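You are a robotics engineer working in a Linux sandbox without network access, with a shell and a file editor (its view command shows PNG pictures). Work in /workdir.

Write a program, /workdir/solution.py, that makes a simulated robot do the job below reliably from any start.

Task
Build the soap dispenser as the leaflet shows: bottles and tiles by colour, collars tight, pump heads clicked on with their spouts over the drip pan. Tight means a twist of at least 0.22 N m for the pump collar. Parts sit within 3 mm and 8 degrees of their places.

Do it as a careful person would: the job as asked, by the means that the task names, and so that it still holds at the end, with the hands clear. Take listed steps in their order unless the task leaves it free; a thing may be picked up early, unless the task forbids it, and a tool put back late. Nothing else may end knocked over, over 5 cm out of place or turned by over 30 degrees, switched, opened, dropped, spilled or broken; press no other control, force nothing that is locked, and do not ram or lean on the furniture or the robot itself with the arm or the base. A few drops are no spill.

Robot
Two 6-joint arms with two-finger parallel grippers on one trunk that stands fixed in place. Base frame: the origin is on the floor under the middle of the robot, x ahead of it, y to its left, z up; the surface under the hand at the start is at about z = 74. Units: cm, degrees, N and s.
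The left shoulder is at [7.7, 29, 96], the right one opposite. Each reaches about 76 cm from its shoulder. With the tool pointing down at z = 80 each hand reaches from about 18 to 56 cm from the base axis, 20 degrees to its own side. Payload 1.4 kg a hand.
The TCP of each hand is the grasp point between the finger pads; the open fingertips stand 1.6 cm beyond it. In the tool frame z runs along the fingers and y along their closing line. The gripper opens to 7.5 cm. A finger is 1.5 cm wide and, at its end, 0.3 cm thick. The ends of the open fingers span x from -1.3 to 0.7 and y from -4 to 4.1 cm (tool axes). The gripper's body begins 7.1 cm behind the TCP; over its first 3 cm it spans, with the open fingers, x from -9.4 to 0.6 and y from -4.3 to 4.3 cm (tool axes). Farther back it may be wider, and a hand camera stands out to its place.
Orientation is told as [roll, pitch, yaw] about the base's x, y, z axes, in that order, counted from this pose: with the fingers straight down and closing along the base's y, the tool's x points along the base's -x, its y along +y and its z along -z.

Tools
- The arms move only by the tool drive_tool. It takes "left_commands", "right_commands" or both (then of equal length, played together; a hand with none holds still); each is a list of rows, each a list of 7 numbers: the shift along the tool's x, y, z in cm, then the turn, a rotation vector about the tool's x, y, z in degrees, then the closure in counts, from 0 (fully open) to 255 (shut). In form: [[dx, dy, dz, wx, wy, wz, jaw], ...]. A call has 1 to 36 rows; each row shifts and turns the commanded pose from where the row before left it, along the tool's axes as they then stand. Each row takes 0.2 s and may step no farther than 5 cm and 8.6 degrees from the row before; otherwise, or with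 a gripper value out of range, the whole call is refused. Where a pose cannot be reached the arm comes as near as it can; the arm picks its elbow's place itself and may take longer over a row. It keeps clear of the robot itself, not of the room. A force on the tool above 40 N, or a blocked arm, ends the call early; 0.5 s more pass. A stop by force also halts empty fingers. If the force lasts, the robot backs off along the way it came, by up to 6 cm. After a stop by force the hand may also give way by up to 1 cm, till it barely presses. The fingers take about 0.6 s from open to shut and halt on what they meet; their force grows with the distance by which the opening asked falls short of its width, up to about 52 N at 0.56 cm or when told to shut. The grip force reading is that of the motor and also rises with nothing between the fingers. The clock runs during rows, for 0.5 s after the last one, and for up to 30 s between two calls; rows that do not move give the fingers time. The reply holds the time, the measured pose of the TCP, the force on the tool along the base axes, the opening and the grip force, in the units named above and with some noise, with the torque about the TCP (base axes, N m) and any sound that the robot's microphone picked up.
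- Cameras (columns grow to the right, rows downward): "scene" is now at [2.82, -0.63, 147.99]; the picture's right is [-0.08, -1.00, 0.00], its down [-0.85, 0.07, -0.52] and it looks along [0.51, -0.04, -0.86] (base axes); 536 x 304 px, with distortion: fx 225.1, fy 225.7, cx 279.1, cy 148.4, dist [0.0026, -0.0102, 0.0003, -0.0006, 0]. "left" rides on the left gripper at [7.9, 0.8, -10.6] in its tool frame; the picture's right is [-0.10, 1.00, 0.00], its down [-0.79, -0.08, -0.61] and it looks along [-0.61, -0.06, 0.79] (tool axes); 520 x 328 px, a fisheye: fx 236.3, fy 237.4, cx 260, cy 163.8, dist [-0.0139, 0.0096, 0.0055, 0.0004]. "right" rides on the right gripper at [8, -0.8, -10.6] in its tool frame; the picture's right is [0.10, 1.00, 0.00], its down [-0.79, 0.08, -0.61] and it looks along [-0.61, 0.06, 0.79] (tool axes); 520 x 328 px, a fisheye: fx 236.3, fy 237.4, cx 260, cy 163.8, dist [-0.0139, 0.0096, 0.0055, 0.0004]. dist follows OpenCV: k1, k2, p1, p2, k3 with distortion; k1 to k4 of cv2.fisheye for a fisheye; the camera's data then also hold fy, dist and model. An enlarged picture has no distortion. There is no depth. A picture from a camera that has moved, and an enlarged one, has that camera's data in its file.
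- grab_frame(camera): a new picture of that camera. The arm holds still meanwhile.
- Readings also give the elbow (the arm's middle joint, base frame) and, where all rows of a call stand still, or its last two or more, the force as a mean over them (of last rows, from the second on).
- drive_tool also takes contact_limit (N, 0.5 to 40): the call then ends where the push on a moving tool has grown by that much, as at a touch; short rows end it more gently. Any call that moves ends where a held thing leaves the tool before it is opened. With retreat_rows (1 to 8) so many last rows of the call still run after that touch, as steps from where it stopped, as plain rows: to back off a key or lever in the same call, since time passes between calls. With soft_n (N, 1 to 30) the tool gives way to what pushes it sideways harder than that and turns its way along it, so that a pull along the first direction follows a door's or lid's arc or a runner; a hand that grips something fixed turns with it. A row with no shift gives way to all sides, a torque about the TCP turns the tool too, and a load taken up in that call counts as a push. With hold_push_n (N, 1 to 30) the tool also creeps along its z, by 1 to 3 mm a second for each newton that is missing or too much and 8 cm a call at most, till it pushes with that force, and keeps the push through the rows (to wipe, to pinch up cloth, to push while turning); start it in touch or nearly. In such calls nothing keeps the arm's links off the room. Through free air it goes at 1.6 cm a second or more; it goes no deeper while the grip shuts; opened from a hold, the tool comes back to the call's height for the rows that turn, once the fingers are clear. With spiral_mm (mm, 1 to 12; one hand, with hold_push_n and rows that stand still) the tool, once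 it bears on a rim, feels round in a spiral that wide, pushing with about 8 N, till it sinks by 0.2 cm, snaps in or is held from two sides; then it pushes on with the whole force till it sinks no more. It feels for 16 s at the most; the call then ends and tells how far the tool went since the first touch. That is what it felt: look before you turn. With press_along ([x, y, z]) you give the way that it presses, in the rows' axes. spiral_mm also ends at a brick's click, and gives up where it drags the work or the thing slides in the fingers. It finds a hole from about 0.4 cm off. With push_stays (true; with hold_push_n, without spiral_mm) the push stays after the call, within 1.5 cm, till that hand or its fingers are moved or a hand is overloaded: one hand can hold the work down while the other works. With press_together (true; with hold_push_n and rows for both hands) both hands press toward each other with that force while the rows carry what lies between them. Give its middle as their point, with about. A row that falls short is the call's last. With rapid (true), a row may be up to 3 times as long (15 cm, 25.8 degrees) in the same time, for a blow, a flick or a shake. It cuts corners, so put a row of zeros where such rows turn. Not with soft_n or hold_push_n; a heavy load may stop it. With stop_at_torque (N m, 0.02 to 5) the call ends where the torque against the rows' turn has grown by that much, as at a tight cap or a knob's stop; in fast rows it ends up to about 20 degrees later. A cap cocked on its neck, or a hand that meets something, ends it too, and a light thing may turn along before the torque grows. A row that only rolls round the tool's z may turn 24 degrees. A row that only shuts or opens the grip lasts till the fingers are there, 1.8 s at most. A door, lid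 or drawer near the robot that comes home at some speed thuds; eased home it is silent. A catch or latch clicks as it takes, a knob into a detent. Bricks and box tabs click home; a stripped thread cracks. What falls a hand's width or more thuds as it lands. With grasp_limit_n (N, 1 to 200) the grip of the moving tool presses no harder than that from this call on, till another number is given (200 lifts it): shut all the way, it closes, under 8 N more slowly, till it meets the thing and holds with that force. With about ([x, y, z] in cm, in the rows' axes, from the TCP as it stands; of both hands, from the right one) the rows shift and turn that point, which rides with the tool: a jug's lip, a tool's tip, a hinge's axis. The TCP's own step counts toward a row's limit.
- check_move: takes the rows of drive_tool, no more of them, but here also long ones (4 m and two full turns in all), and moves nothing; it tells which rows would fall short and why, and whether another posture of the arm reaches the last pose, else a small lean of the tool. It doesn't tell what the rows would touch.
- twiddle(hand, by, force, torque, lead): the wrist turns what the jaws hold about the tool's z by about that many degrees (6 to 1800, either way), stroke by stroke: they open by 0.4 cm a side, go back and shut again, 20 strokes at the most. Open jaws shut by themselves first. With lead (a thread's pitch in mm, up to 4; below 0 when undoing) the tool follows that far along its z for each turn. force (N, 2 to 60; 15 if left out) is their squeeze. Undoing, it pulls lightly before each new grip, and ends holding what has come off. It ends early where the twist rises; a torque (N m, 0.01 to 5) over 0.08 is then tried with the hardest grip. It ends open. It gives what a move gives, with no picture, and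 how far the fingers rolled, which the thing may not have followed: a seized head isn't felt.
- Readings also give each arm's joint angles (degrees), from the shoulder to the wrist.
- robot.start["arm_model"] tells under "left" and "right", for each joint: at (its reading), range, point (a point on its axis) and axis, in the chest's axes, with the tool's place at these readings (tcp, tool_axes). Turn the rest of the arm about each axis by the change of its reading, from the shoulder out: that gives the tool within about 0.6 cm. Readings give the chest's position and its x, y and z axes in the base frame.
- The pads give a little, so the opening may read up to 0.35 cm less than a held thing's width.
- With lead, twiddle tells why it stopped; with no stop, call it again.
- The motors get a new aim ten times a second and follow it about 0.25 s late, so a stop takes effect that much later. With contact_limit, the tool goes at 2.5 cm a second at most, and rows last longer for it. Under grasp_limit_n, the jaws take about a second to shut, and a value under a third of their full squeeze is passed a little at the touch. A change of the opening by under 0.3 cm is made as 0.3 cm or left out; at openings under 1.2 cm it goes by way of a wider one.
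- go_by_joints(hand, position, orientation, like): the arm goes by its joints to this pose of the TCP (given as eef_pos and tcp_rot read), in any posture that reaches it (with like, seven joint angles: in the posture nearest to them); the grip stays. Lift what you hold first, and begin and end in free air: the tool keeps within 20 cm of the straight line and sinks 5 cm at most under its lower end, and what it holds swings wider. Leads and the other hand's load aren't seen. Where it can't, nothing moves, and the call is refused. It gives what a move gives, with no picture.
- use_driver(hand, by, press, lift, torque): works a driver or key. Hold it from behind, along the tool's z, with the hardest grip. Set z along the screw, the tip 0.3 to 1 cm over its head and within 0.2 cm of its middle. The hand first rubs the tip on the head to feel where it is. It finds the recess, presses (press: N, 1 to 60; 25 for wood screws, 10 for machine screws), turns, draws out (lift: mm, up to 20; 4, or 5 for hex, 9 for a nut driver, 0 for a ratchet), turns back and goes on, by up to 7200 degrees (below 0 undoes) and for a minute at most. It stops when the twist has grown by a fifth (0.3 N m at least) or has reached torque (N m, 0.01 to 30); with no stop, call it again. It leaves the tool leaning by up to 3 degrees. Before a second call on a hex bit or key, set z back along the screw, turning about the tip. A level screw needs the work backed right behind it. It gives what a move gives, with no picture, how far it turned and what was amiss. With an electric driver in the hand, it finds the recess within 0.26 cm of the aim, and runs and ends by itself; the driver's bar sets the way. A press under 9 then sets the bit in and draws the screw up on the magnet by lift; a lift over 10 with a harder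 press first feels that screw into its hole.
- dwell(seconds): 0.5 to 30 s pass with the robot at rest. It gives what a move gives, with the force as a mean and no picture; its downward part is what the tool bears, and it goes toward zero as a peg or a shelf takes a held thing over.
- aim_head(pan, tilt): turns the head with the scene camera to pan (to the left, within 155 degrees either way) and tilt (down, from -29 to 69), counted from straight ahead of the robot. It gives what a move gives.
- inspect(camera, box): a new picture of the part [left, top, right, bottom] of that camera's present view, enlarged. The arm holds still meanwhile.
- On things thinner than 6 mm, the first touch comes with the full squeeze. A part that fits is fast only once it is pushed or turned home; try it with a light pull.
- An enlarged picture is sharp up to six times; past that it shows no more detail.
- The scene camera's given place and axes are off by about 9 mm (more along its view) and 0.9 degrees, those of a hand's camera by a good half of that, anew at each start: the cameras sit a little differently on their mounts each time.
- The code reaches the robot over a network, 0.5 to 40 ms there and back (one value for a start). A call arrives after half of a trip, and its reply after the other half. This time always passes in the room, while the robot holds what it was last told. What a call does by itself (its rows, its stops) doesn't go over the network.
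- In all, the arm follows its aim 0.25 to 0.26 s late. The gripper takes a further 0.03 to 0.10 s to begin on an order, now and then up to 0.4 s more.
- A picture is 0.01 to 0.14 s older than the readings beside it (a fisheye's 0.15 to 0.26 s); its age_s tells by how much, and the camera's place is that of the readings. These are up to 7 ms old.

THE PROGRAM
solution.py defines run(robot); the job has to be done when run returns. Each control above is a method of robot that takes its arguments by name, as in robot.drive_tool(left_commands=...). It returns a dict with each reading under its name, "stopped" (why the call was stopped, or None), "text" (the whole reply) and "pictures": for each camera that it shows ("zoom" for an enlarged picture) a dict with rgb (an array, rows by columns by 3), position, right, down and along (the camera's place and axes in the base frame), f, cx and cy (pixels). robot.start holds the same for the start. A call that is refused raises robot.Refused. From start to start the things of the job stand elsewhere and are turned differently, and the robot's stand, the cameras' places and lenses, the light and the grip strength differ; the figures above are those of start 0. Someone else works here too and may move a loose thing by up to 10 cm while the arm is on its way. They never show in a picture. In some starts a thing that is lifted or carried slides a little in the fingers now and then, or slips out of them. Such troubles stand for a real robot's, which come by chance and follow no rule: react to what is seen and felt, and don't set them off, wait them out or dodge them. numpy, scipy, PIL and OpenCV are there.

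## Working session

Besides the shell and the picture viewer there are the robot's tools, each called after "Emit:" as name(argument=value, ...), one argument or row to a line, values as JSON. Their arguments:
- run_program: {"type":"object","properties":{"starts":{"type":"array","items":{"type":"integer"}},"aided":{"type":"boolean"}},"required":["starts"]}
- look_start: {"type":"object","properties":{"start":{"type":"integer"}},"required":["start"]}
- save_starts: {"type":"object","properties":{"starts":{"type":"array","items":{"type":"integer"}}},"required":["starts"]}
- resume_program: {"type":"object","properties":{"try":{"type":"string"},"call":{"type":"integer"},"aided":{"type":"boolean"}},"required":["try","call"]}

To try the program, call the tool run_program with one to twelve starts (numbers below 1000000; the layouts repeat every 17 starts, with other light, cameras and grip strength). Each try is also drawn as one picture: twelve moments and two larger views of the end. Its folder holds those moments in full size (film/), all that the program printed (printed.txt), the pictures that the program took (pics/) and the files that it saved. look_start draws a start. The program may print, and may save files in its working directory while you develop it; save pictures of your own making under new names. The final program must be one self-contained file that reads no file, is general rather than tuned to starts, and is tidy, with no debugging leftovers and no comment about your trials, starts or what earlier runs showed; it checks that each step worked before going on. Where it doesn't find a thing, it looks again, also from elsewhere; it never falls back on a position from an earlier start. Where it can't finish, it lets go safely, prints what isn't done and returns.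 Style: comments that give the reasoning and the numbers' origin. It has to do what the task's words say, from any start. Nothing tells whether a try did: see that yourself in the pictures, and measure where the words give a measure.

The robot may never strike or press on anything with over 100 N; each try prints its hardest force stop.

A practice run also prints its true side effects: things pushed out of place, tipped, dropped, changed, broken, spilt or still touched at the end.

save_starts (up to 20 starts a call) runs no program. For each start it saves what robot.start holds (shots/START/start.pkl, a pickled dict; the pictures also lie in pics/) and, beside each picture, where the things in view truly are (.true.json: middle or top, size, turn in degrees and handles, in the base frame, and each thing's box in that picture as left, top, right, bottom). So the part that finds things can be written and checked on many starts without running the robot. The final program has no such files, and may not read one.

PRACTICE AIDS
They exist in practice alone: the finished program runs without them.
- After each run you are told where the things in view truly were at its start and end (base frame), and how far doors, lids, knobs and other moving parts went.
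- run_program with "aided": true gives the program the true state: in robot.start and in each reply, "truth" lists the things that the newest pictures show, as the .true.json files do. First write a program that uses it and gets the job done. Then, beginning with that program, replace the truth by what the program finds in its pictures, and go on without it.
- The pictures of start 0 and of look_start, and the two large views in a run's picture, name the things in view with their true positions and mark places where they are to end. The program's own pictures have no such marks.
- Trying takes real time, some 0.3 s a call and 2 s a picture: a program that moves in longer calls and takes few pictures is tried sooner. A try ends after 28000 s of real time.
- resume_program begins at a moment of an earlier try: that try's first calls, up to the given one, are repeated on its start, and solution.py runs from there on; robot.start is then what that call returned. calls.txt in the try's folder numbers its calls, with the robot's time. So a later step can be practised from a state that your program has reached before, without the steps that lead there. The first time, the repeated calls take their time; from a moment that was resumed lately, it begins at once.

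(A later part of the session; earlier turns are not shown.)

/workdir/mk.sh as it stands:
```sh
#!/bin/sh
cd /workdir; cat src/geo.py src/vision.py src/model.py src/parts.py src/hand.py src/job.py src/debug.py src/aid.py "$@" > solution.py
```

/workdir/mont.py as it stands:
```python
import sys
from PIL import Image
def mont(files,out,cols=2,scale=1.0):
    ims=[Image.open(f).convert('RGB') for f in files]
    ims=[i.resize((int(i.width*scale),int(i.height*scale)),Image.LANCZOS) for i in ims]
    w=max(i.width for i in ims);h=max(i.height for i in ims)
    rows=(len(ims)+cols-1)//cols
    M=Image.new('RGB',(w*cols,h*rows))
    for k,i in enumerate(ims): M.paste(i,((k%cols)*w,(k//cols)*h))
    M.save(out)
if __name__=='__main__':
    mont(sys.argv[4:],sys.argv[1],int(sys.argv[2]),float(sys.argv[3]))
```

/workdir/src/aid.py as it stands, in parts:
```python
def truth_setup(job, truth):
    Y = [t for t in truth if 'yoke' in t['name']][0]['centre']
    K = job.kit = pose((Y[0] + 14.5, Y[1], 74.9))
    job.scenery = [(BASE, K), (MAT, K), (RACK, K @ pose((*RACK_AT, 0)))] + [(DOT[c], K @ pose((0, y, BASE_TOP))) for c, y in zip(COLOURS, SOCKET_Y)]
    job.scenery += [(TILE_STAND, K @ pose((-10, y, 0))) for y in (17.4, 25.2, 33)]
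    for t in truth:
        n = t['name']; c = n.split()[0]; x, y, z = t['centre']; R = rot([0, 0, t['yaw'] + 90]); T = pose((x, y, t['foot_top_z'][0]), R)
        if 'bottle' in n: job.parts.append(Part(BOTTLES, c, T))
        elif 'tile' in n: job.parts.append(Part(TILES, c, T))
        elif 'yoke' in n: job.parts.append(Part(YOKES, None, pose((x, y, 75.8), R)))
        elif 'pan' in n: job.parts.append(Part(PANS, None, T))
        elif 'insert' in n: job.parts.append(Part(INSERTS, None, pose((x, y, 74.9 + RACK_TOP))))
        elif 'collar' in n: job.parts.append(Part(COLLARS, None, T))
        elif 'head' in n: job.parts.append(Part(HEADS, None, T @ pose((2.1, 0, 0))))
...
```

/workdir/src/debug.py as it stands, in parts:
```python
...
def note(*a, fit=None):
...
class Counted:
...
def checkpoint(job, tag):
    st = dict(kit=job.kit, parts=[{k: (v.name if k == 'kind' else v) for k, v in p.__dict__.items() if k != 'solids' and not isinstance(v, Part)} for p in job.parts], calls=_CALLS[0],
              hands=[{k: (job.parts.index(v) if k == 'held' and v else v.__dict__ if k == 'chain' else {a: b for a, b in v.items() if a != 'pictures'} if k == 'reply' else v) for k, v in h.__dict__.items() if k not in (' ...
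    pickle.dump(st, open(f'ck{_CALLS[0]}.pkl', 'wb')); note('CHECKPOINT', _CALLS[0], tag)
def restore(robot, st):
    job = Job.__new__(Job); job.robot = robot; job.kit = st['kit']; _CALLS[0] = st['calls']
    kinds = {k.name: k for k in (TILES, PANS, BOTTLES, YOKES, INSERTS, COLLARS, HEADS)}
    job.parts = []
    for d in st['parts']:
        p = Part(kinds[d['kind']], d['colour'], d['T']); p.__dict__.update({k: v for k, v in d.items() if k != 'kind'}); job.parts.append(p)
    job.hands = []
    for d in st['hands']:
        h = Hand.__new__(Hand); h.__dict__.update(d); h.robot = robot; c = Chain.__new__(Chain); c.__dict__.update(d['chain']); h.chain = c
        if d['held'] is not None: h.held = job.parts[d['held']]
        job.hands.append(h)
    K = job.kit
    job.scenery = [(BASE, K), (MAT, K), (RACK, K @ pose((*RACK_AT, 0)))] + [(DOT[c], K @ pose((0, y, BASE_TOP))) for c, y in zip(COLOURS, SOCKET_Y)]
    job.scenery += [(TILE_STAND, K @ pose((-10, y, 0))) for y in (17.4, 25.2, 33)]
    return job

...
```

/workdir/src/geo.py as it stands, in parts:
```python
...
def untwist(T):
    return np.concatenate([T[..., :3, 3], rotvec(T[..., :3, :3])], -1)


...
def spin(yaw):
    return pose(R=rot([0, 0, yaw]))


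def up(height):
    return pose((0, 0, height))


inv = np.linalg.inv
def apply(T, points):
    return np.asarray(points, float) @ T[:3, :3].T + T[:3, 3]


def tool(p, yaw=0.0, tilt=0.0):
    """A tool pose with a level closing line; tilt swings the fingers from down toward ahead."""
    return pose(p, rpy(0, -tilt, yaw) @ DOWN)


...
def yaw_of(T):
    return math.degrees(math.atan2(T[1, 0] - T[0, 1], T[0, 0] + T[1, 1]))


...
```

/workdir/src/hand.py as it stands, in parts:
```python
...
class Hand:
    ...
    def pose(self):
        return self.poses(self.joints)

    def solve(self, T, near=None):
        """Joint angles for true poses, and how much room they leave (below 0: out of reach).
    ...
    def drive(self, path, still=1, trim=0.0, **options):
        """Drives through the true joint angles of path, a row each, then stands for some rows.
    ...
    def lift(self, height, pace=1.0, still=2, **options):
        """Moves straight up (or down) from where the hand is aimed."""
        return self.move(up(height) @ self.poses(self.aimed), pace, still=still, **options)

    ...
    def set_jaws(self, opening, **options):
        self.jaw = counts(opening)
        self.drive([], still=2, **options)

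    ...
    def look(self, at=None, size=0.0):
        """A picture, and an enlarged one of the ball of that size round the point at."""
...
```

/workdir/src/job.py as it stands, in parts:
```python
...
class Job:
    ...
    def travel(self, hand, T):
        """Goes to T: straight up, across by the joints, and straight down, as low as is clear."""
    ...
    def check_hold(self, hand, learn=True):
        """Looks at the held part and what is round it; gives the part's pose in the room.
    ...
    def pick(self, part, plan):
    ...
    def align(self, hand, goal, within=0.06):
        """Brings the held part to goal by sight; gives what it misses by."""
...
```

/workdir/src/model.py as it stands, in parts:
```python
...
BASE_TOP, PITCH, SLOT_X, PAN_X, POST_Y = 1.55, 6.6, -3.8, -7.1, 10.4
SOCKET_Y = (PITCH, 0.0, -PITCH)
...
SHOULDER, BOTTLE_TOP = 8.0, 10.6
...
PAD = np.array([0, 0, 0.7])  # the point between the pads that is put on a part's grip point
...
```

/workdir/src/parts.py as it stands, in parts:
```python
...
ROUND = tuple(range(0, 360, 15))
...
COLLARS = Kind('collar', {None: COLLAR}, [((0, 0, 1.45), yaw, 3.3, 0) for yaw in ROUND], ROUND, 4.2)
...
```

```bash
cd /workdir && cat > ck.sh <<'E'
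#!/bin/sh
# ck.sh run n : writes tmp/ck.py with the checkpoint embedded
python3 -c "
import base64;print('import base64\nST = pickle.loads(base64.b64decode(%r))' % base64.b64encode(open('/workdir/runs/$1/ck$2.pkl','rb').read()))" > /workdir/tmp/ck.py
E
chmod +x ck.sh; ./ck.sh 011_start2 371
sed -i "s/h.chain = c$/h.chain = c; h.__dict__.setdefault('lead', h.slack)/" src/debug.py
cat > tmp/e9.py <<'E'
def turn(hand, at, angle, drop=0.0, **options):
    start = hand.poses(hand.aimed); n = max(1, math.ceil(abs(angle) / 5))
    poses = np.array([pose((*at, -drop * k / n)) @ spin(angle * k / n) @ pose((*-at, 0)) @ start for k in range(1, n + 1)])
    return hand.drive(hand.solve(poses, np.tile(hand.joints, (n, 1)))[0], **options)
def tell(job, hand, word, near):
    r = job.robot.grab_frame(camera=hand.name)
    note('TRUTH', [{k: v for k, v in t.items() if k not in ('box', 'size')} for t in r.get('truth', []) if np.linalg.norm(np.array(t['centre'][:2]) - near[:2]) < 3])
def run(robot):
    robot = Counted(robot); job = restore(robot, ST); hand = job.hands[1]
    p = [p for p in job.parts if p.kind is COLLARS][1]
    S = job.kit @ pose((0, SOCKET_Y[2], BASE_TOP + BOTTLE_TOP))
    grasps = [(tool((0, 0, 1.45), yaw, 20) @ pose(-PAD), 3.3, 0) for yaw in ROUND]
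    plan = job.plan(p, [S], 4, [hand], grasps)
    job.pick(p, plan)
    yaw = math.degrees(math.atan2(-plan.grasp[0, 1], plan.grasp[1, 1]))
    goal = S @ spin(50 - yaw)
    job.travel(hand, up(5) @ goal @ inv(hand.hold))
    job.align(hand, up(3.4) @ goal); tell(job, hand, 'collar', S[:3, 3])
    checkpoint(job, 'aligned')
    hand.lift(-2.7, 0.4)
    for k in range(9):
        hand.lift(-0.25, 0.25, still=3); z = (inv(S) @ hand.pose @ hand.hold)[:3, 3]; note('collar at', z)
        if (hand.pose - hand.poses(hand.aimed))[2, 3] > 0.35: break
    tell(job, hand, 'collar', S[:3, 3]); note('seen', untwist(inv(goal) @ job.check_hold(hand, learn=False)))
    checkpoint(job, 'down')
    for stroke in range(10):
        at = apply(hand.poses(hand.aimed), PAD)[:2]; done = 0
        for k in range(6):
            turn(hand, at, -15, 0.01, still=2); done += 15
            m = hand.reply['right_moment'][2]
            if abs(m) > 0.55: break
        tell(job, hand, 'collar', S[:3, 3])
        if abs(m) > 0.55: break
        hand.set_jaws(4.1); turn(hand, at, done); hand.set_jaws(0)
        checkpoint(job, f'stroke {stroke}')
    hand.set_jaws(4.1); hand.lift(5); hand.held = None; p.T = goal
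    hand.look(S[:3, 3], 5); tell(job, hand, 'collar', S[:3, 3])
    checkpoint(job, 'end')
E
./mk.sh tmp/ck.py tmp/e9.py; cat tmp/o1.txt
```

```text
2 [47.5  0. ] til0:l t28 y-0 c3 | til1:l t0 y-0 c2 | til2:l t28 y-0 c5 | pan0:l t0 y-90 c4 | bot0:l t10 y-0 c0 | bot1:l t20 y-75 c1 | bot2:l t28 y-0 c2 | yok0:l t20 y-90 c1 | ins0:r t35 y45 c4 | ins1:r t28 y45 c3 | ins2:r t20 y30 c3 | col0:r t42 y-15 c4 | col1:r t20 y45 c2 | col2:r t20 y-30 c2 | hea0:l t10 y-45 c4 | hea1:l t35 y-30 c4 11
16 [57.5  5. ] til0:l t28 y-0 c2 | til1:l t20 y-0 c2 | til2:l t28 y-0 c2 | pan0:l t0 y-90 c2 | bot0:l t42 y-0 c3 | bot1:l t28 y-15 c2 | bot2:l t35 y-15 c3 | yok0:l t54 y-90 c4 | ins0:NONE | ins1:r t48 y30 c6 | ins2:r t42 y30 c5 | col0:l t28 y-45 c3 | col1:r t42 y30 c4 | col2:r t35 y45 c3 | hea0:NONE | hea1:l t42 y-30 c5 6
10 [ 42.5 -10. ] til0:r t48 y90 c13 | til1:l t10 y-0 c4 | til2:r t20 y90 c9 | pan0:NONE | bot0:l t10 y-45 c1 | bot1:r t20 y-0 c1 | bot2:l t35 y-75 c2 | yok0:r t10 y90 c0 | ins0:r t28 y-0 c3 | ins1:r t20 y15 c3 | ins2:r t20 y-0 c3 | col0:r t10 y45 c1 | col1:r t0 y-75 c1 | col2:r t0 y-60 c1 | hea0:r t10 y-0 c3 | hea1:NONE 14
```

Emit:
resume_program(
  try="011_start2",
  call=371,
  aided=true,
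)

```text
start 2: the program ran to its end; ended at 594 s after 131 calls; force stops 1, the hardest at 45 N; side effects: none; picture: runs/012_start2/film.png
truly, at the start (base frame, cm): green refill bottle middle [52.0, 28.8, 80.2], turned -80.0 degrees; green name tile middle [37.5, 17.4, 76.4], turned -90.0 degrees; pump insert middle [50.5, -20.5, 82.1], turned -90.0 degrees; pink refill bottle middle [50.1, 16.1, 80.2], turned -141.0 degrees; pink name tile middle [37.5, 33.0, 76.4], turned -90.0 degrees; pump insert middle [50.5, -26.0, 82.1], turned -90.0 degrees; orange refill bottle middle [51.5, 36.3, 80.2], turned 43.0 degrees; orange name tile middle [37.5, 25.2, 76.4], turned -90.0 degrees; pump insert middle [50.5, -31.5, 82.1], turned -90.0 degrees; black yoke middle [33.0, 0.0, 76.2], turned -90.0 degrees; steel drip pan middle [26.6, 19.3, 75.6], turned 98.0 degrees; pump collar middle [45.3, -20.3, 75.9], turned -92.0 degrees; pump head middle [25.8, -12.3, 75.8], turned -84.0 degrees; pump collar middle [38.8, -29.0, 75.9], turned -101.0 degrees; pump head middle [31.5, -24.2, 75.8], turned -105.0 degrees; pump collar middle [37.4, -36.9, 75.9], turned 75.0 degrees
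truly, at the end (base frame, cm): green refill bottle middle [47.6, 6.6, 81.8], turned -91.0 degrees; green name tile middle [42.7, 7.2, 78.0], turned -94.0 degrees; pump insert middle [47.6, 6.6, 83.7], turned -90.0 degrees; pink refill bottle middle [47.6, 0.0, 81.8], turned 91.0 degrees; pink name tile middle [43.7, -0.1, 78.0], turned -90.0 degrees; pump insert middle [47.6, -0.1, 83.7], turned -75.0 degrees; orange refill bottle middle [47.6, -6.7, 81.8], turned 0.0 degrees; orange name tile middle [43.8, -6.6, 78.0], turned -89.0 degrees; pump insert middle [47.5, -6.6, 83.7], turned -55.0 degrees; black yoke middle [47.6, -0.1, 84.9], turned -90.0 degrees; steel drip pan middle [40.3, -0.1, 77.5], turned 92.0 degrees; pump collar middle [45.3, -20.3, 75.9], turned -92.0 degrees; pump head middle [25.8, -12.3, 75.8], turned -84.0 degrees; pump collar middle [47.6, -6.7, 86.7], turned 98.0 degrees; pump head middle [31.5, -24.2, 75.8], turned -105.0 degrees; pump collar middle [37.4, -36.9, 75.9], turned 75.0 degrees
```

```bash
cd /workdir && grep -vE " fit | locate |travel|CHECKP" runs/012_start2/say.txt | sed "s/('stops so far', '1, the hardest at 45 N')//; s/'name': //g; s/'centre': //g; s/'foot_top_z'/z/g; s/pump //g; s/ \+/ /g" | sed -n '3,200p' | awk '/TRUTH/{gsub(/\{.(orange|black)[^}]*\},? ?/,""); print; next} {print}' | cut -c1-220 | head -75
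```

```text
404 pick miss [-0.04 0.08 1.97] 
406 > r 4 [ 38.54 -29.39 77.03] lag [-0.1 -0.03 0.01] [-0.28 0.34 -0.18] F [ 1.5 1.2 -1.2] M [-0.01 -0.01 -0.06] w 4.86 0.0 
407 > r 2 [ 38.51 -29.35 76.97] lag [-0.03 0.03 0. ] [-0.07 0.28 0.05] F [0.28 0.11 0.39] M [ 0.01 -0.04 -0.04] w 3.3 28.7 {'grasp_limit_n': 30} 
409 > r 5 [ 38.6 -29.39 79.89] lag [-0.03 0.04 -0.09] [-0.08 0.49 0.08] F [ 0.15 0.11 -2.67] M [-0.02 -0.02 -0.02] w 3.3 28.5 
414 > r 20 [47.36 -6.93 93.95] lag [ 0.01 0.06 -0.05] [ 0.16 -0.01 0.11] F [-0.47 0.28 -0.71] M [ 0.03 -0.02 0.01] w 3.3 29.0 
415 > r 6 [47.21 -6.9 92.51] lag [-0.05 -0.04 0.03] [-0.21 0.06 -0.27] F [2.5 1.69 1.39] M [-0.04 0.01 0. ] w 3.3 28.8 
415 align [ 0.03 -0. 0.04 -0.06 0.07 -0.35] 
415 TRUTH [{'insert', [47.7, -6.6, 83.7], 'yaw': -59.0, 'tilt': 0, z: [77.3, 90.2]}, {'collar', [47.8, -6.6, 91.6], 'yaw': -99.0, 'tilt': 1, z: [90.6, 92.6]}] 
418 > r 9 [47.25 -6.94 89.74] lag [-0.06 -0.04 0.06] [-0.05 -0.15 -0.27] F [1.75 1.18 1.39] M [-0.01 0.02 -0.01] w 3.3 28.8 
419 > r 4 [47.21 -6.97 89.52] lag [-0.11 -0.05 0.09] [-0.05 -0.16 -0.27] F [1.51 1.13 1.21] M [-0.03 0.03 -0.05] w 3.3 29.0 
419 collar at [-0.04 -0.08 0.43] 
421 > r 4 [47.25 -6.96 89.32] lag [-0.07 -0.04 0.02] [-0.12 -0.1 -0.27] F [1.77 1.08 1.12] M [-0.01 -0.01 -0.01] w 3.3 29.0 
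421 collar at [ 0.01 -0.06 0.23] 
422 > r 4 [47.24 -6.96 89.04] lag [-0.1 0. 0.04] [-0.04 -0.17 -0.17] F [0.96 0.58 1.06] M [-0.04 0.04 -0.03] w 3.3 28.8 
422 collar at [-0.01 -0.07 -0.05] 
423 > r 4 [47.22 -6.97 88.91] lag [-0.16 0.06 0.11] [-0.05 -0.04 -0.14] F [0.29 0.09 1.66] M [-0.07 0.01 -0.05] w 3.3 28.9 
423 collar at [-0.03 -0.08 -0.18] 
425 > r 4 [47.21 -6.97 88.63] lag [-0.12 -0.01 0.11] [ 0.03 -0.12 -0.24] F [-0.4 -0.03 1.71] M [-0.05 0.04 -0.02] w 3.3 29.2 
425 collar at [-0.04 -0.08 -0.46] 
426 > r 4 [47.2 -6.97 88.37] lag [-0.12 -0.01 0.06] [-0.04 -0.06 -0.24] F [3.3 2.09 4.02] M [0. 0. 0.01] w 3.3 28.4 
426 collar at [-0.04 -0.08 -0.72] 
427 > r 4 [47.18 -6.96 88.3 ] lag [-0.09 -0.04 0.26] [ 0.03 0.01 -0.11] F [-2.31 -0.54 4.42] M [-0.01 -0.03 -0.05] w 3.3 28.8 
427 collar at [-0.07 -0.06 -0.79] 
429 > r 4 [47.2 -6.95 88.28] lag [-0.1 0.01 0.47] [ 0.04 -0. -0. ] F [1.82 1.55 8.98] M [-0.03 -0.05 -0.03] w 3.3 28.8 
429 collar at [-0.05 -0.05 -0.81] 
429 TRUTH [{'insert', [47.7, -6.7, 83.7], 'yaw': -59.0, 'tilt': 0, z: [77.3, 90.2]}, {'collar', [47.7, -6.6, 87.3], 'yaw': -99.0, 'tilt': 0, z: [86.3, 88.3]}] 
429 seen [ 0. -0.15 -0.79 0.14 0.05 -0.29] 
431 > r 5 [47.07 -6.85 88.16] lag [-0.15 0.02 0.36] [ 0.2 -0.15 0.55] F [2.89 1.17 7.88] M [ 0. -0.01 0.09] w 3.3 28.8 
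432 > r 5 [47.09 -6.76 88.07] lag [-0.07 0.07 0.41] [ 0.2 -0.2 0.79] F [-2.47 -1.71 6.28] M [ 0. -0.08 0.06] w 3.3 28.7 
434 > r 5 [47.12 -6.7 88.09] lag [-0.02 0.07 0.44] [ 0.32 -0.3 0.56] F [-5.32 -2.95 4.77] M [ 0. -0.06 0.05] w 3.3 28.8 
435 > r 5 [47.14 -6.61 88.09] lag [-0. 0.08 0.37] [ 0.19 -0.45 0.56] F [-2.94 -1.13 5.09] M [-0.07 -0.05 0.06] w 3.3 29.0 
437 > r 5 [47.12 -6.49 88.11] lag [-0.05 0.13 0.37] [ 0.46 -0.4 0.81] F [0.91 1.37 7.07] M [0. 0. 0.11] w 3.3 28.8 
438 > r 5 [47.19 -6.34 88.11] lag [-0.01 0.21 0.35] [ 0.38 -0.3 0.64] F [-5.55 -3.6 4.5 ] M [ 0.01 -0.06 0.03] w 3.3 28.5 
438 TRUTH [{'insert', [47.7, -6.7, 83.7], 'yaw': -59.0, 'tilt': 0, z: [77.3, 90.2]}, {'collar', [47.6, -6.7, 87.3], 'yaw': 172.0, 'tilt': 0, z: [86.3, 88.3]}] 
440 > r 2 [47.11 -6.41 87.87] lag [-0.1 0.12 0.1 ] [0.08 0.07 0.56] F [-3.32 -1.96 0.93] M [0.04 0. 0.03] w 4.11 0.0 
444 > r 19 [47.24 -7. 87.67] lag [-0.01 -0.04 -0.08] [-0.05 -0.15 -0.17] F [2.6 2.1 0.3] M [-0.01 -0.01 -0.01] w 4.11 0.0 
446 > r 2 [47.24 -7. 87.68] lag [-0.01 -0.04 -0.07] [ 0.02 -0.08 0.06] F [-1.24 -0.53 0.02] M [ 0.01 0.01 -0.02] w 3.3 27.9 
447 > r 5 [47.1 -6.93 87.63] lag [-0.1 -0.02 -0.11] [0.03 0.15 0.44] F [5.15 2.79 1.64] M [-0.03 0.02 0.06] w 3.3 27.9 
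449 > r 5 [47.08 -6.85 87.65] lag [-0.07 0.02 -0.06] [0.31 0.1 0.75] F [4.64 2.26 1.69] M [0.01 0.01 0.06] w 3.3 28.2 
450 > r 5 [47.07 -6.74 87.71] lag [-0.09 0.06 -0.03] [0.4 0.05 0.39] F [-3.33 -2.47 0.01] M [ 0.07 -0.03 0.09] w 3.3 27.8 
452 > r 5 [47.11 -6.68 87.65] lag [-0.03 0.06 -0.07] [0.42 0.26 0.4 ] F [-1.73 -1.26 0.48] M [ 0.03 -0.02 0.06] w 3.3 28.4 
454 > r 5 [47.08 -6.56 87.65] lag [-0.08 0.12 -0.07] [ 0.82 -0.09 0.58] F [-5.24 -3.42 0.05] M [0.02 0.02 0.1 ] w 3.3 28.4 
455 > r 5 [47.18 -6.48 87.65] lag [-0.01 0.14 -0.05] [ 0.54 -0.13 0.34] F [-5.26 -3.47 -1.21] M [0.04 0. 0.01] w 3.3 27.4 
455 TRUTH [{'insert', [47.7, -6.8, 83.8], 'yaw': -60.0, 'tilt': 2, z: [77.4, 90.3]}, {'collar', [47.6, -6.9, 87.3], 'yaw': 83.0, 'tilt': 2, z: [86.3, 88.4]}] 
456 > r 2 [47.18 -6.48 87.65] lag [-0.01 0.14 -0.06] [ 0.6 -0.06 0.34] F [-1.78 -1.02 -0.71] M [ 0.1 -0.05 -0.04] w 4.08 0.1 
461 > r 19 [47.24 -7.03 87.68] lag [ 0. -0.05 -0.02] [-0. -0.04 0.06] F [0. 0.7 0.5] M [ 0.01 0.01 -0.01] w 4.08 0.0 
462 > r 2 [47.16 -7.05 87.68] lag [-0.1 -0.04 -0.02] [-0.03 0.23 0.02] F [-0.83 -0.06 0.58] M [-0.02 0.02 0.03] w 3.28 27.8 
464 > r 5 [47. -7.02 87.54] lag [-0.19 -0.08 -0.15] [0.02 0.19 0.64] F [3.14 1.76 0.43] M [-0.01 0.04 0.07] w 3.28 28.5 
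465 > r 5 [46.94 -6.95 87.53] lag [-0.18 -0.04 -0.11] [0.31 0.14 0.74] F [0.86 0.47 0.63] M [-0.03 -0.01 0.08] w 3.28 27.5 
467 > r 5 [47. -6.72 87.59] lag [-0.14 0.11 -0.08] [0.28 0.48 0.45] F [-3.56 -1.94 -0.08] M [ 0.06 -0.01 0.08] w 3.28 28.0 
468 > r 5 [46.98 -6.63 87.58] lag [-0.15 0.14 -0.1 ] [0.63 0.27 0.66] F [-3.16 -2.17 0.05] M [0.04 0.05 0.04] w 3.28 28.2 
470 > r 5 [47.1 -6.54 87.58] lag [-0.05 0.17 -0.09] [0.8 0.29 0.41] F [-1.12 -0.79 0.08] M [0.08 0. 0.11] w 3.28 28.0 
471 > r 5 [47.11 -6.4 87.61] lag [-0.08 0.28 -0.05] [0.9 0.14 0.48] F [-5.19 -3.94 -1.21] M [0.11 0.02 0.02] w 3.28 28.2 
471 TRUTH [{'insert', [47.7, -6.8, 83.9], 'yaw': -60.0, 'tilt': 2, z: [77.4, 90.4]}, {'collar', [47.6, -6.9, 87.3], 'yaw': -5.0, 'tilt': 2, z: [86.2, 88.4]}] 
472 > r 2 [47.15 -6.49 87.64] lag [-0.03 0.16 -0.01] [0.42 0.14 0.23] F [-3.15 -2.18 -0.9 ] M [ 0.1 -0.02 0.01] w 4.08 0.0 
477 > r 19 [47.24 -7.01 87.6 ] lag [ 0.02 0. -0.04] [-0.24 0.05 -0.27] F [-6.9 -2.3 -0.4] M [-0.03 -0.02 -0.01] w 4.08 0.0 
478 > r 2 [47.13 -6.99 87.52] lag [-0.06 0.04 -0.09] [0.16 0.21 0.04] F [-1.42 -0.62 -0.23] M [ 0. -0.05 0.02] w 3.28 27.1 
480 > r 5 [47.1 -6.98 87.48] lag [-0.08 -0.01 -0.16] [0.24 0.39 0.63] F [6.34 3.3 1.63] M [0. 0. 0.08] w 3.28 26.8 
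481 > r 5 [47.09 -6.8 87.61] lag [-0.08 0.11 -0.1 ] [0.26 0.05 0.51] F [-4.7 -3.22 0.23] M [0.04 0.01 0.08] w 3.28 26.9 
483 > r 5 [47.05 -6.65 87.52] lag [-0.08 0.21 -0.1 ] [0.41 0.23 0.38] F [1.31 0.93 0.81] M [0.03 0.05 0.06] w 3.28 26.4 
484 > r 5 [47.04 -6.57 87.59] lag [-0.08 0.23 -0.03] [0.89 0.05 0.36] F [-5.03 -3.57 -0.07] M [ 0.09 -0.04 0.08] w 3.28 27.2 
486 > r 5 [47.13 -6.46 87.5 ] lag [-0.01 0.28 -0.11] [0.62 0.08 0.37] F [-6.2 -3.81 0.1 ] M [0.07 0.03 0.05] w 3.28 27.0 
487 > r 5 [47.12 -6.33 87.51] lag [-0.05 0.34 -0.1 ] [ 0.82 -0.27 0.55] F [-4.45 -3.36 0.06] M [ 0.07 -0.03 0.04] w 3.28 27.1 
487 TRUTH [{'insert', [47.6, -6.8, 83.8], 'yaw': -56.0, 'tilt': 1, z: [77.4, 90.3]}, {'collar', [47.7, -6.8, 87.2], 'yaw': -94.0, 'tilt': 1, z: [86.1, 88.2]}] 
488 > r 2 [47.14 -6.46 87.52] lag [-0.01 0.18 -0.08] [ 0.34 -0.27 0.21] F [-4.53 -3.39 -1.19] M [0.08 0.02 0.01] w 4.08 0.0 
493 > r 19 [47.21 -6.98 87.54] lag [-0. 0.06 -0.06] [-0.03 -0.11 0.02] F [3.8 2.6 0.3] M [-0.01 -0.01 0.03] w 4.08 0.0 
494 > r 2 [47.21 -6.98 87.54] lag [-0.02 0.07 -0.09] [-0.03 -0.11 0.02] F [-1.56 -0.52 0.07] M [0. 0.01 0.01] w 3.25 26.8 
496 > r 5 [47.05 -6.93 87.47] lag [-0.11 0.07 -0.12] [ 0.09 -0.03 0.6 ] F [3.26 1.45 0.83] M [-0.01 0.01 0.09] w 3.25 27.4 
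497 > r 5 [47. -6.85 87.54] lag [-0.11 0.11 -0.06] [ 0.24 -0.13 0.58] F [4.94 2.66 1.44] M [-0.03 0.02 0.07] w 3.25 27.4 
499 > r 5 [47.14 -6.83 87.5 ] lag [ 0.03 0.06 -0.07] [0.33 0.16 0.75] F [1.36 0.87 0.54] M [0. 0. 0.05] w 3.25 27.4 
500 > r 5 [47.11 -6.66 87.49] lag [ 0. 0.17 -0.07] [0.26 0.2 0.53] F [-5.48 -3.4 -0.97] M [ 0.06 -0.05 0.07] w 3.25 27.5 
502 > r 5 [47.13 -6.58 87.47] lag [ 0.01 0.18 -0.09] [0.65 0.11 0.57] F [-5.56 -3.94 -1.03] M [ 0.08 -0.04 0.08] w 3.25 27.1 
503 > r 5 [47.16 -6.5 87.47] lag [ 0.01 0.21 -0.09] [0.71 0. 0.44] F [1.02 0.95 0.58] M [0.03 0.03 0.04] w 3.25 26.6 
503 TRUTH [{'insert', [47.7, -6.8, 83.8], 'yaw': -56.0, 'tilt': 2, z: [77.3, 90.3]}, {'collar', [47.6, -6.9, 87.1], 'yaw': 178.0, 'tilt': 2, z: [86.0, 88.2]}] 
504 > r 2 [47.1 -6.53 87.43] lag [-0.12 0.14 -0.12] [0.63 0.2 0.27] F [ 0.1 0.15 -0.4 ] M [0.07 0.04 0.06] w 4.06 0.0 
```

```bash
cd /workdir && grep -vE " fit | locate |travel|CHECKP" runs/012_start2/say.txt | sed "s/('stops so far', '1, the hardest at 45 N')//; s/'name': //g; s/'centre': //g; s/'foot_top_z'/z/g; s/pump //g; s/ \+/ /g" | awk '$1>=504' | awk '/TRUTH/{gsub(/\{.(orange|black)[^}]*\},? ?/,""); print; next} {print}' | sed 's/lag \[[^]]*\] //' | cut -c1-200 | grep -v "r 19" | grep -v "> r 2 " ; rm -f tmp/a.png; python3 mont.py tmp/a.png 2 1 $(ls runs/012_start2/pics/*zoom.png | tail -2)
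```

```text
512 > r 5 [46.99 -6.99 87.33] [0.07 0.36 0.56] F [3.99 1.92 0.96] M [-0.04 -0.02 0.1 ] w 3.25 28.6 
513 > r 5 [47.01 -6.91 87.41] [0.22 0.23 0.5 ] F [-6.29 -4.5 0.03] M [ 0.01 -0.01 0.07] w 3.25 28.3 
515 > r 5 [46.99 -6.75 87.41] [0.42 0.41 0.78] F [-0.26 -0.38 -0.19] M [ 0.05 -0.01 0.06] w 3.25 28.1 
516 > r 5 [47.03 -6.63 87.39] [0.8 0.45 0.29] F [-4.73 -3.1 0.26] M [0.02 0.02 0.09] w 3.25 28.0 
518 > r 5 [47.01 -6.45 87.39] [0.68 0.14 0.37] F [-0.68 -0.23 0.45] M [0.05 0.01 0.06] w 3.25 27.9 
519 > r 5 [47.13 -6.36 87.45] [0.87 0.18 0.64] F [-7.13 -4.79 -0.32] M [0.06 0.05 0.07] w 3.25 27.8 
519 TRUTH [{'insert', [47.7, -6.8, 83.9], 'yaw': -59.0, 'tilt': 2, z: [77.4, 90.4]}, {'collar', [47.7, -6.9, 87.1], 'yaw': 90.0, 'tilt': 2, z: [86.1, 88.2]}] 
528 > r 5 [46.95 -6.95 87.27] [0.11 0.32 0.66] F [-1.97 -1.13 0.23] M [-0.01 -0.02 0.07] w 3.22 28.9 
529 > r 5 [46.94 -6.85 87.37] [0.35 0.21 0.73] F [ 2.36 0.72 -0.08] M [0.03 0.02 0.05] w 3.22 28.3 
531 > r 5 [46.94 -6.67 87.35] [0.44 0.35 0.68] F [-5.11 -3.37 0.15] M [ 0.08 -0.02 0.05] w 3.22 28.5 
532 > r 5 [46.97 -6.58 87.3 ] [0.68 0.21 0.45] F [-1.6 -1.35 0.23] M [0.06 0.05 0.04] w 3.22 28.1 
534 > r 5 [47.01 -6.43 87.37] [0.88 0.09 0.54] F [-5.43 -3.86 -2.1 ] M [0.07 0.01 0.05] w 3.22 28.4 
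536 > r 5 [47.15 -6.38 87.37] [0.91 0.06 0.27] F [-4.17 -2.76 -1.19] M [ 0.12 -0.02 0.02] w 3.22 28.7 
536 TRUTH [{'insert', [47.7, -6.8, 83.9], 'yaw': -56.0, 'tilt': 1, z: [77.5, 90.4]}, {'collar', [47.7, -6.8, 87.1], 'yaw': 2.0, 'tilt': 1, z: [86.1, 88.2]}] 
544 > r 5 [47.01 -6.97 87.33] [-0.03 0.39 0.43] F [6.14 3.11 0.75] M [0.01 0.08 0.13] w 3.2 27.3 
545 > r 5 [46.96 -6.84 87.28] [0.13 0.27 0.57] F [-0.14 -0.28 -0.31] M [ 0.05 -0.01 0.07] w 3.2 27.3 
547 > r 5 [46.92 -6.76 87.31] [0.46 0.29 0.37] F [-5.17 -3.42 0.07] M [0.06 0. 0.08] w 3.2 27.5 
548 > r 5 [46.92 -6.57 87.3 ] [0.62 0.36 0.42] F [-3.16 -1.92 0.5 ] M [ 0.06 -0.03 0.08] w 3.2 27.2 
550 > r 5 [47.02 -6.53 87.19] [0.91 0.12 0.34] F [2.31 1.96 0.36] M [0.03 0.01 0.07] w 3.2 26.9 
552 > r 5 [47.11 -6.39 87.28] [0.95 0.08 0.57] F [-6.33 -4.25 -0.08] M [0.11 0. 0.05] w 3.2 26.9 
552 TRUTH [{'insert', [47.7, -6.8, 84.0], 'yaw': -57.0, 'tilt': 2, z: [77.5, 90.5]}, {'collar', [47.6, -6.9, 87.1], 'yaw': -86.0, 'tilt': 2, z: [86.0, 88.1]}] 
560 > r 5 [46.96 -7.01 87.28] [-0.11 0.01 0.63] F [1.17 0.51 0.91] M [0.03 0.02 0.05] w 3.2 28.9 
562 > r 5 [46.94 -6.93 87.33] [0.24 0.03 0.77] F [2.94 1.49 1.3 ] M [-0.03 0.02 0.04] w 3.2 28.5 
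563 > r 5 [46.94 -6.8 87.34] [0.4 0.02 0.84] F [-0.1 -0.13 0.35] M [ 0.02 -0.01 0.07] w 3.2 28.6 
565 > r 5 [46.99 -6.67 87.34] [0.81 0.26 0.68] F [-5.16 -3.65 0.39] M [ 0.03 -0.03 0.1 ] w 3.2 28.2 
566 > r 5 [46.98 -6.51 87.31] [ 0.81 -0.12 0.74] F [-2.77 -2.45 0. ] M [0.08 0. 0.05] w 3.2 28.6 
568 > r 5 [47.14 -6.44 87.29] [0.79 0. 0.44] F [-5.51 -3.87 0.35] M [0.09 0. 0.05] w 3.2 28.2 
568 TRUTH [{'insert', [47.7, -6.8, 83.8], 'yaw': -54.0, 'tilt': 2, z: [77.3, 90.3]}, {'collar', [47.6, -6.9, 86.9], 'yaw': -174.0, 'tilt': 2, z: [85.8, 87.9]}] 
576 > r 5 [46.94 -7. 87.11] [-0.02 0.25 0.59] F [6.06 3.64 1.76] M [-0.02 0. 0.04] w 3.22 27.0 
578 > r 5 [46.92 -6.93 87.21] [0.2 0.17 0.46] F [-5.82 -3.62 -0.27] M [0. 0. 0.06] w 3.22 26.5 
579 > r 5 [46.89 -6.75 87.2 ] [0.58 0.28 0.6 ] F [-4.62 -3.28 0.01] M [ 0.1 -0.05 0.01] w 3.22 26.6 
581 > r 5 [46.96 -6.6 87.21] [0.75 0.41 0.65] F [-4.94 -3.75 -0.06] M [0.04 0.01 0.06] w 3.22 26.4 
582 > r 5 [46.97 -6.45 87.19] [0.88 0.22 0.6 ] F [-5.74 -3.5 -0.02] M [0.12 0.01 0.08] w 3.22 27.3 
584 > r 5 [47.1 -6.43 87.18] [1.09 0.06 0.41] F [-4.18 -2.48 -0.2 ] M [ 0.12 -0.03 0.05] w 3.22 26.3 
584 TRUTH [{'insert', [47.7, -6.8, 83.9], 'yaw': -57.0, 'tilt': 2, z: [77.4, 90.3]}, {'collar', [47.6, -6.9, 86.8], 'yaw': 97.0, 'tilt': 1, z: [85.8, 87.9]}] 
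594 > r 7 [47.14 -7.21 92.05] [-0.06 -0.11 0.18] F [ 1.86 1.17 -0.19] M [0.02 0. 0.02] w 4.13 0.0 
594 TRUTH [{'insert', [47.5, -6.6, 83.7], 'yaw': -55.0, 'tilt': 0, z: [77.3, 90.2]}, {'collar', [47.6, -6.7, 86.7], 'yaw': 98.0, 'tilt': 0, z: [85.7, 87.7]}] 
```

View /workdir/tmp/a.png

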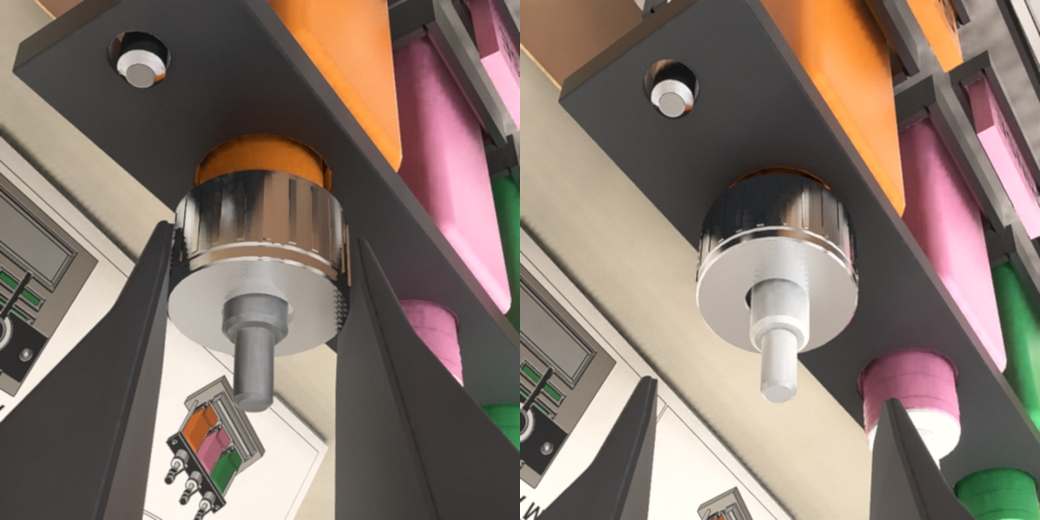

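```bash
cd /workdir && grep CHECKP runs/012_start2/say.txt | tail -3; tail -7 runs/012_start2/calls.txt | cut -c1-100; ./ck.sh 012_start2 497; python3 - <<'E'
s=open('/workdir/tmp/e9.py').read()
s=s[:s.index('def run(')]+'''def run(robot):
    robot = Counted(robot); job = restore(robot, ST); hand = job.hands[1]; p = hand.held
    S = job.kit @ pose((0, SOCKET_Y[2], BASE_TOP + BOTTLE_TOP))
    hand.set_jaws(4.1); hand.lift(0.45); hand.set_jaws(0, grasp_limit_n=50); hand.lift(-0.15)
    for stroke in range(6):
        at = apply(hand.poses(hand.aimed), PAD)[:2]; T0 = hand.pose
        ok = turn(hand, at, -90, 0.07, still=2, stop_at_torque=0.15)
        note(hand.reply['text'][-400:] if not ok else '')
        tell(job, hand, 'collar', S[:3, 3])
        if not ok: break
        hand.set_jaws(4.1); turn(hand, at, 90, -0.1); hand.set_jaws(0); hand.lift(-0.1)
    checkpoint(job, 'first stop')
    if yaw_of(hand.pose @ inv(T0)) < -40:
        hand.set_jaws(4.1); turn(hand, at, 45); hand.set_jaws(0)
    for k in range(24):
        turn(hand, at, -2.5, 0, still=3)
        if k % 4 == 3: tell(job, hand, 'collar', S[:3, 3])
        if abs(hand.reply['right_moment'][2]) > 1.6: break
'''
open('/workdir/tmp/e10.py','w').write(s)
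E
ls runs/012_start2/ck*
```

```text
575 CHECKPOINT 487 stroke 8 
591 CHECKPOINT 497 stroke 9 
594 CHECKPOINT 502 end 
496 589.4 s drive_tool
497 590.7 s drive_tool
498 591.9 s drive_tool
499 593.8 s drive_tool
500 593.8 s grab_frame
501 593.9 s inspect
502 593.9 s grab_frame
runs/012_start2/ck385.pkl
runs/012_start2/ck397.pkl
runs/012_start2/ck407.pkl
runs/012_start2/ck417.pkl
runs/012_start2/ck427.pkl
runs/012_start2/ck437.pkl
runs/012_start2/ck447.pkl
runs/012_start2/ck457.pkl
runs/012_start2/ck467.pkl
runs/012_start2/ck477.pkl
runs/012_start2/ck487.pkl
runs/012_start2/ck497.pkl
runs/012_start2/ck502.pkl
```

```bash
cd /workdir && ./mk.sh tmp/ck.py tmp/e10.py; cat > tmp/s2.sh <<'E'
#!/bin/sh
# s2.sh run : compact log
grep -vE " fit | locate |travel|CHECKP" /workdir/runs/$1/say.txt | sed "s/('stops so far', '[^']*')//; s/'name': //g; s/'centre': //g; s/'foot_top_z'/z/g; s/pump //g; s/ \+/ /g" | awk '/TRUTH/{gsub(/\{.black[^}]*\},? ?/,""); print; next} {print}' | cut -c1-${2:-260}
E
chmod +x tmp/s2.sh
```

```text
(no output)
```

Emit:
resume_program(
  try="012_start2",
  call=497,
  aided=true,
)

```text
start 2: the program ran to its end; ended at 658 s after 48 calls; force stops 0; side effects: sd collar1 is still touched; picture: runs/013_start2/film.png
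truly, at the start (base frame, cm): green refill bottle middle [52.0, 28.8, 80.2], turned -80.0 degrees; green name tile middle [37.5, 17.4, 76.4], turned -90.0 degrees; pump insert middle [50.5, -20.5, 82.1], turned -90.0 degrees; pink refill bottle middle [50.1, 16.1, 80.2], turned -141.0 degrees; pink name tile middle [37.5, 33.0, 76.4], turned -90.0 degrees; pump insert middle [50.5, -26.0, 82.1], turned -90.0 degrees; orange refill bottle middle [51.5, 36.3, 80.2], turned 43.0 degrees; orange name tile middle [37.5, 25.2, 76.4], turned -90.0 degrees; pump insert middle [50.5, -31.5, 82.1], turned -90.0 degrees; black yoke middle [33.0, 0.0, 76.2], turned -90.0 degrees; steel drip pan middle [26.6, 19.3, 75.6], turned 98.0 degrees; pump collar middle [45.3, -20.3, 75.9], turned -92.0 degrees; pump head middle [25.8, -12.3, 75.8], turned -84.0 degrees; pump collar middle [38.8, -29.0, 75.9], turned -101.0 degrees; pump head middle [31.5, -24.2, 75.8], turned -105.0 degrees; pump collar middle [37.4, -36.9, 75.9], turned 75.0 degrees
truly, at the end (base frame, cm): green refill bottle middle [47.6, 6.6, 81.8], turned -91.0 degrees; green name tile middle [42.7, 7.2, 78.0], turned -94.0 degrees; pump insert middle [47.6, 6.6, 83.7], turned -90.0 degrees; pink refill bottle middle [47.6, -0.1, 81.8], turned 90.0 degrees; pink name tile middle [43.7, -0.1, 78.0], turned -90.0 degrees; pump insert middle [47.6, -0.1, 83.7], turned -76.0 degrees; orange refill bottle middle [47.5, -6.6, 81.8], turned -2.0 degrees; orange name tile middle [43.7, -6.6, 78.0], turned -89.0 degrees; pump insert middle [47.5, -6.6, 83.8], turned -59.0 degrees; black yoke middle [47.5, 0.0, 84.9], turned -90.0 degrees; steel drip pan middle [40.3, -0.1, 77.5], turned 91.0 degrees; pump collar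 middle [45.3, -20.3, 75.9], turned -92.0 degrees; pump head middle [25.8, -12.3, 75.8], turned -84.0 degrees; pump collar middle [47.5, -6.6, 86.6], turned -122.0 degrees; pump head middle [31.5, -24.2, 75.8], turned -105.0 degrees; pump collar middle [37.4, -36.9, 75.9], turned 75.0 degrees
```

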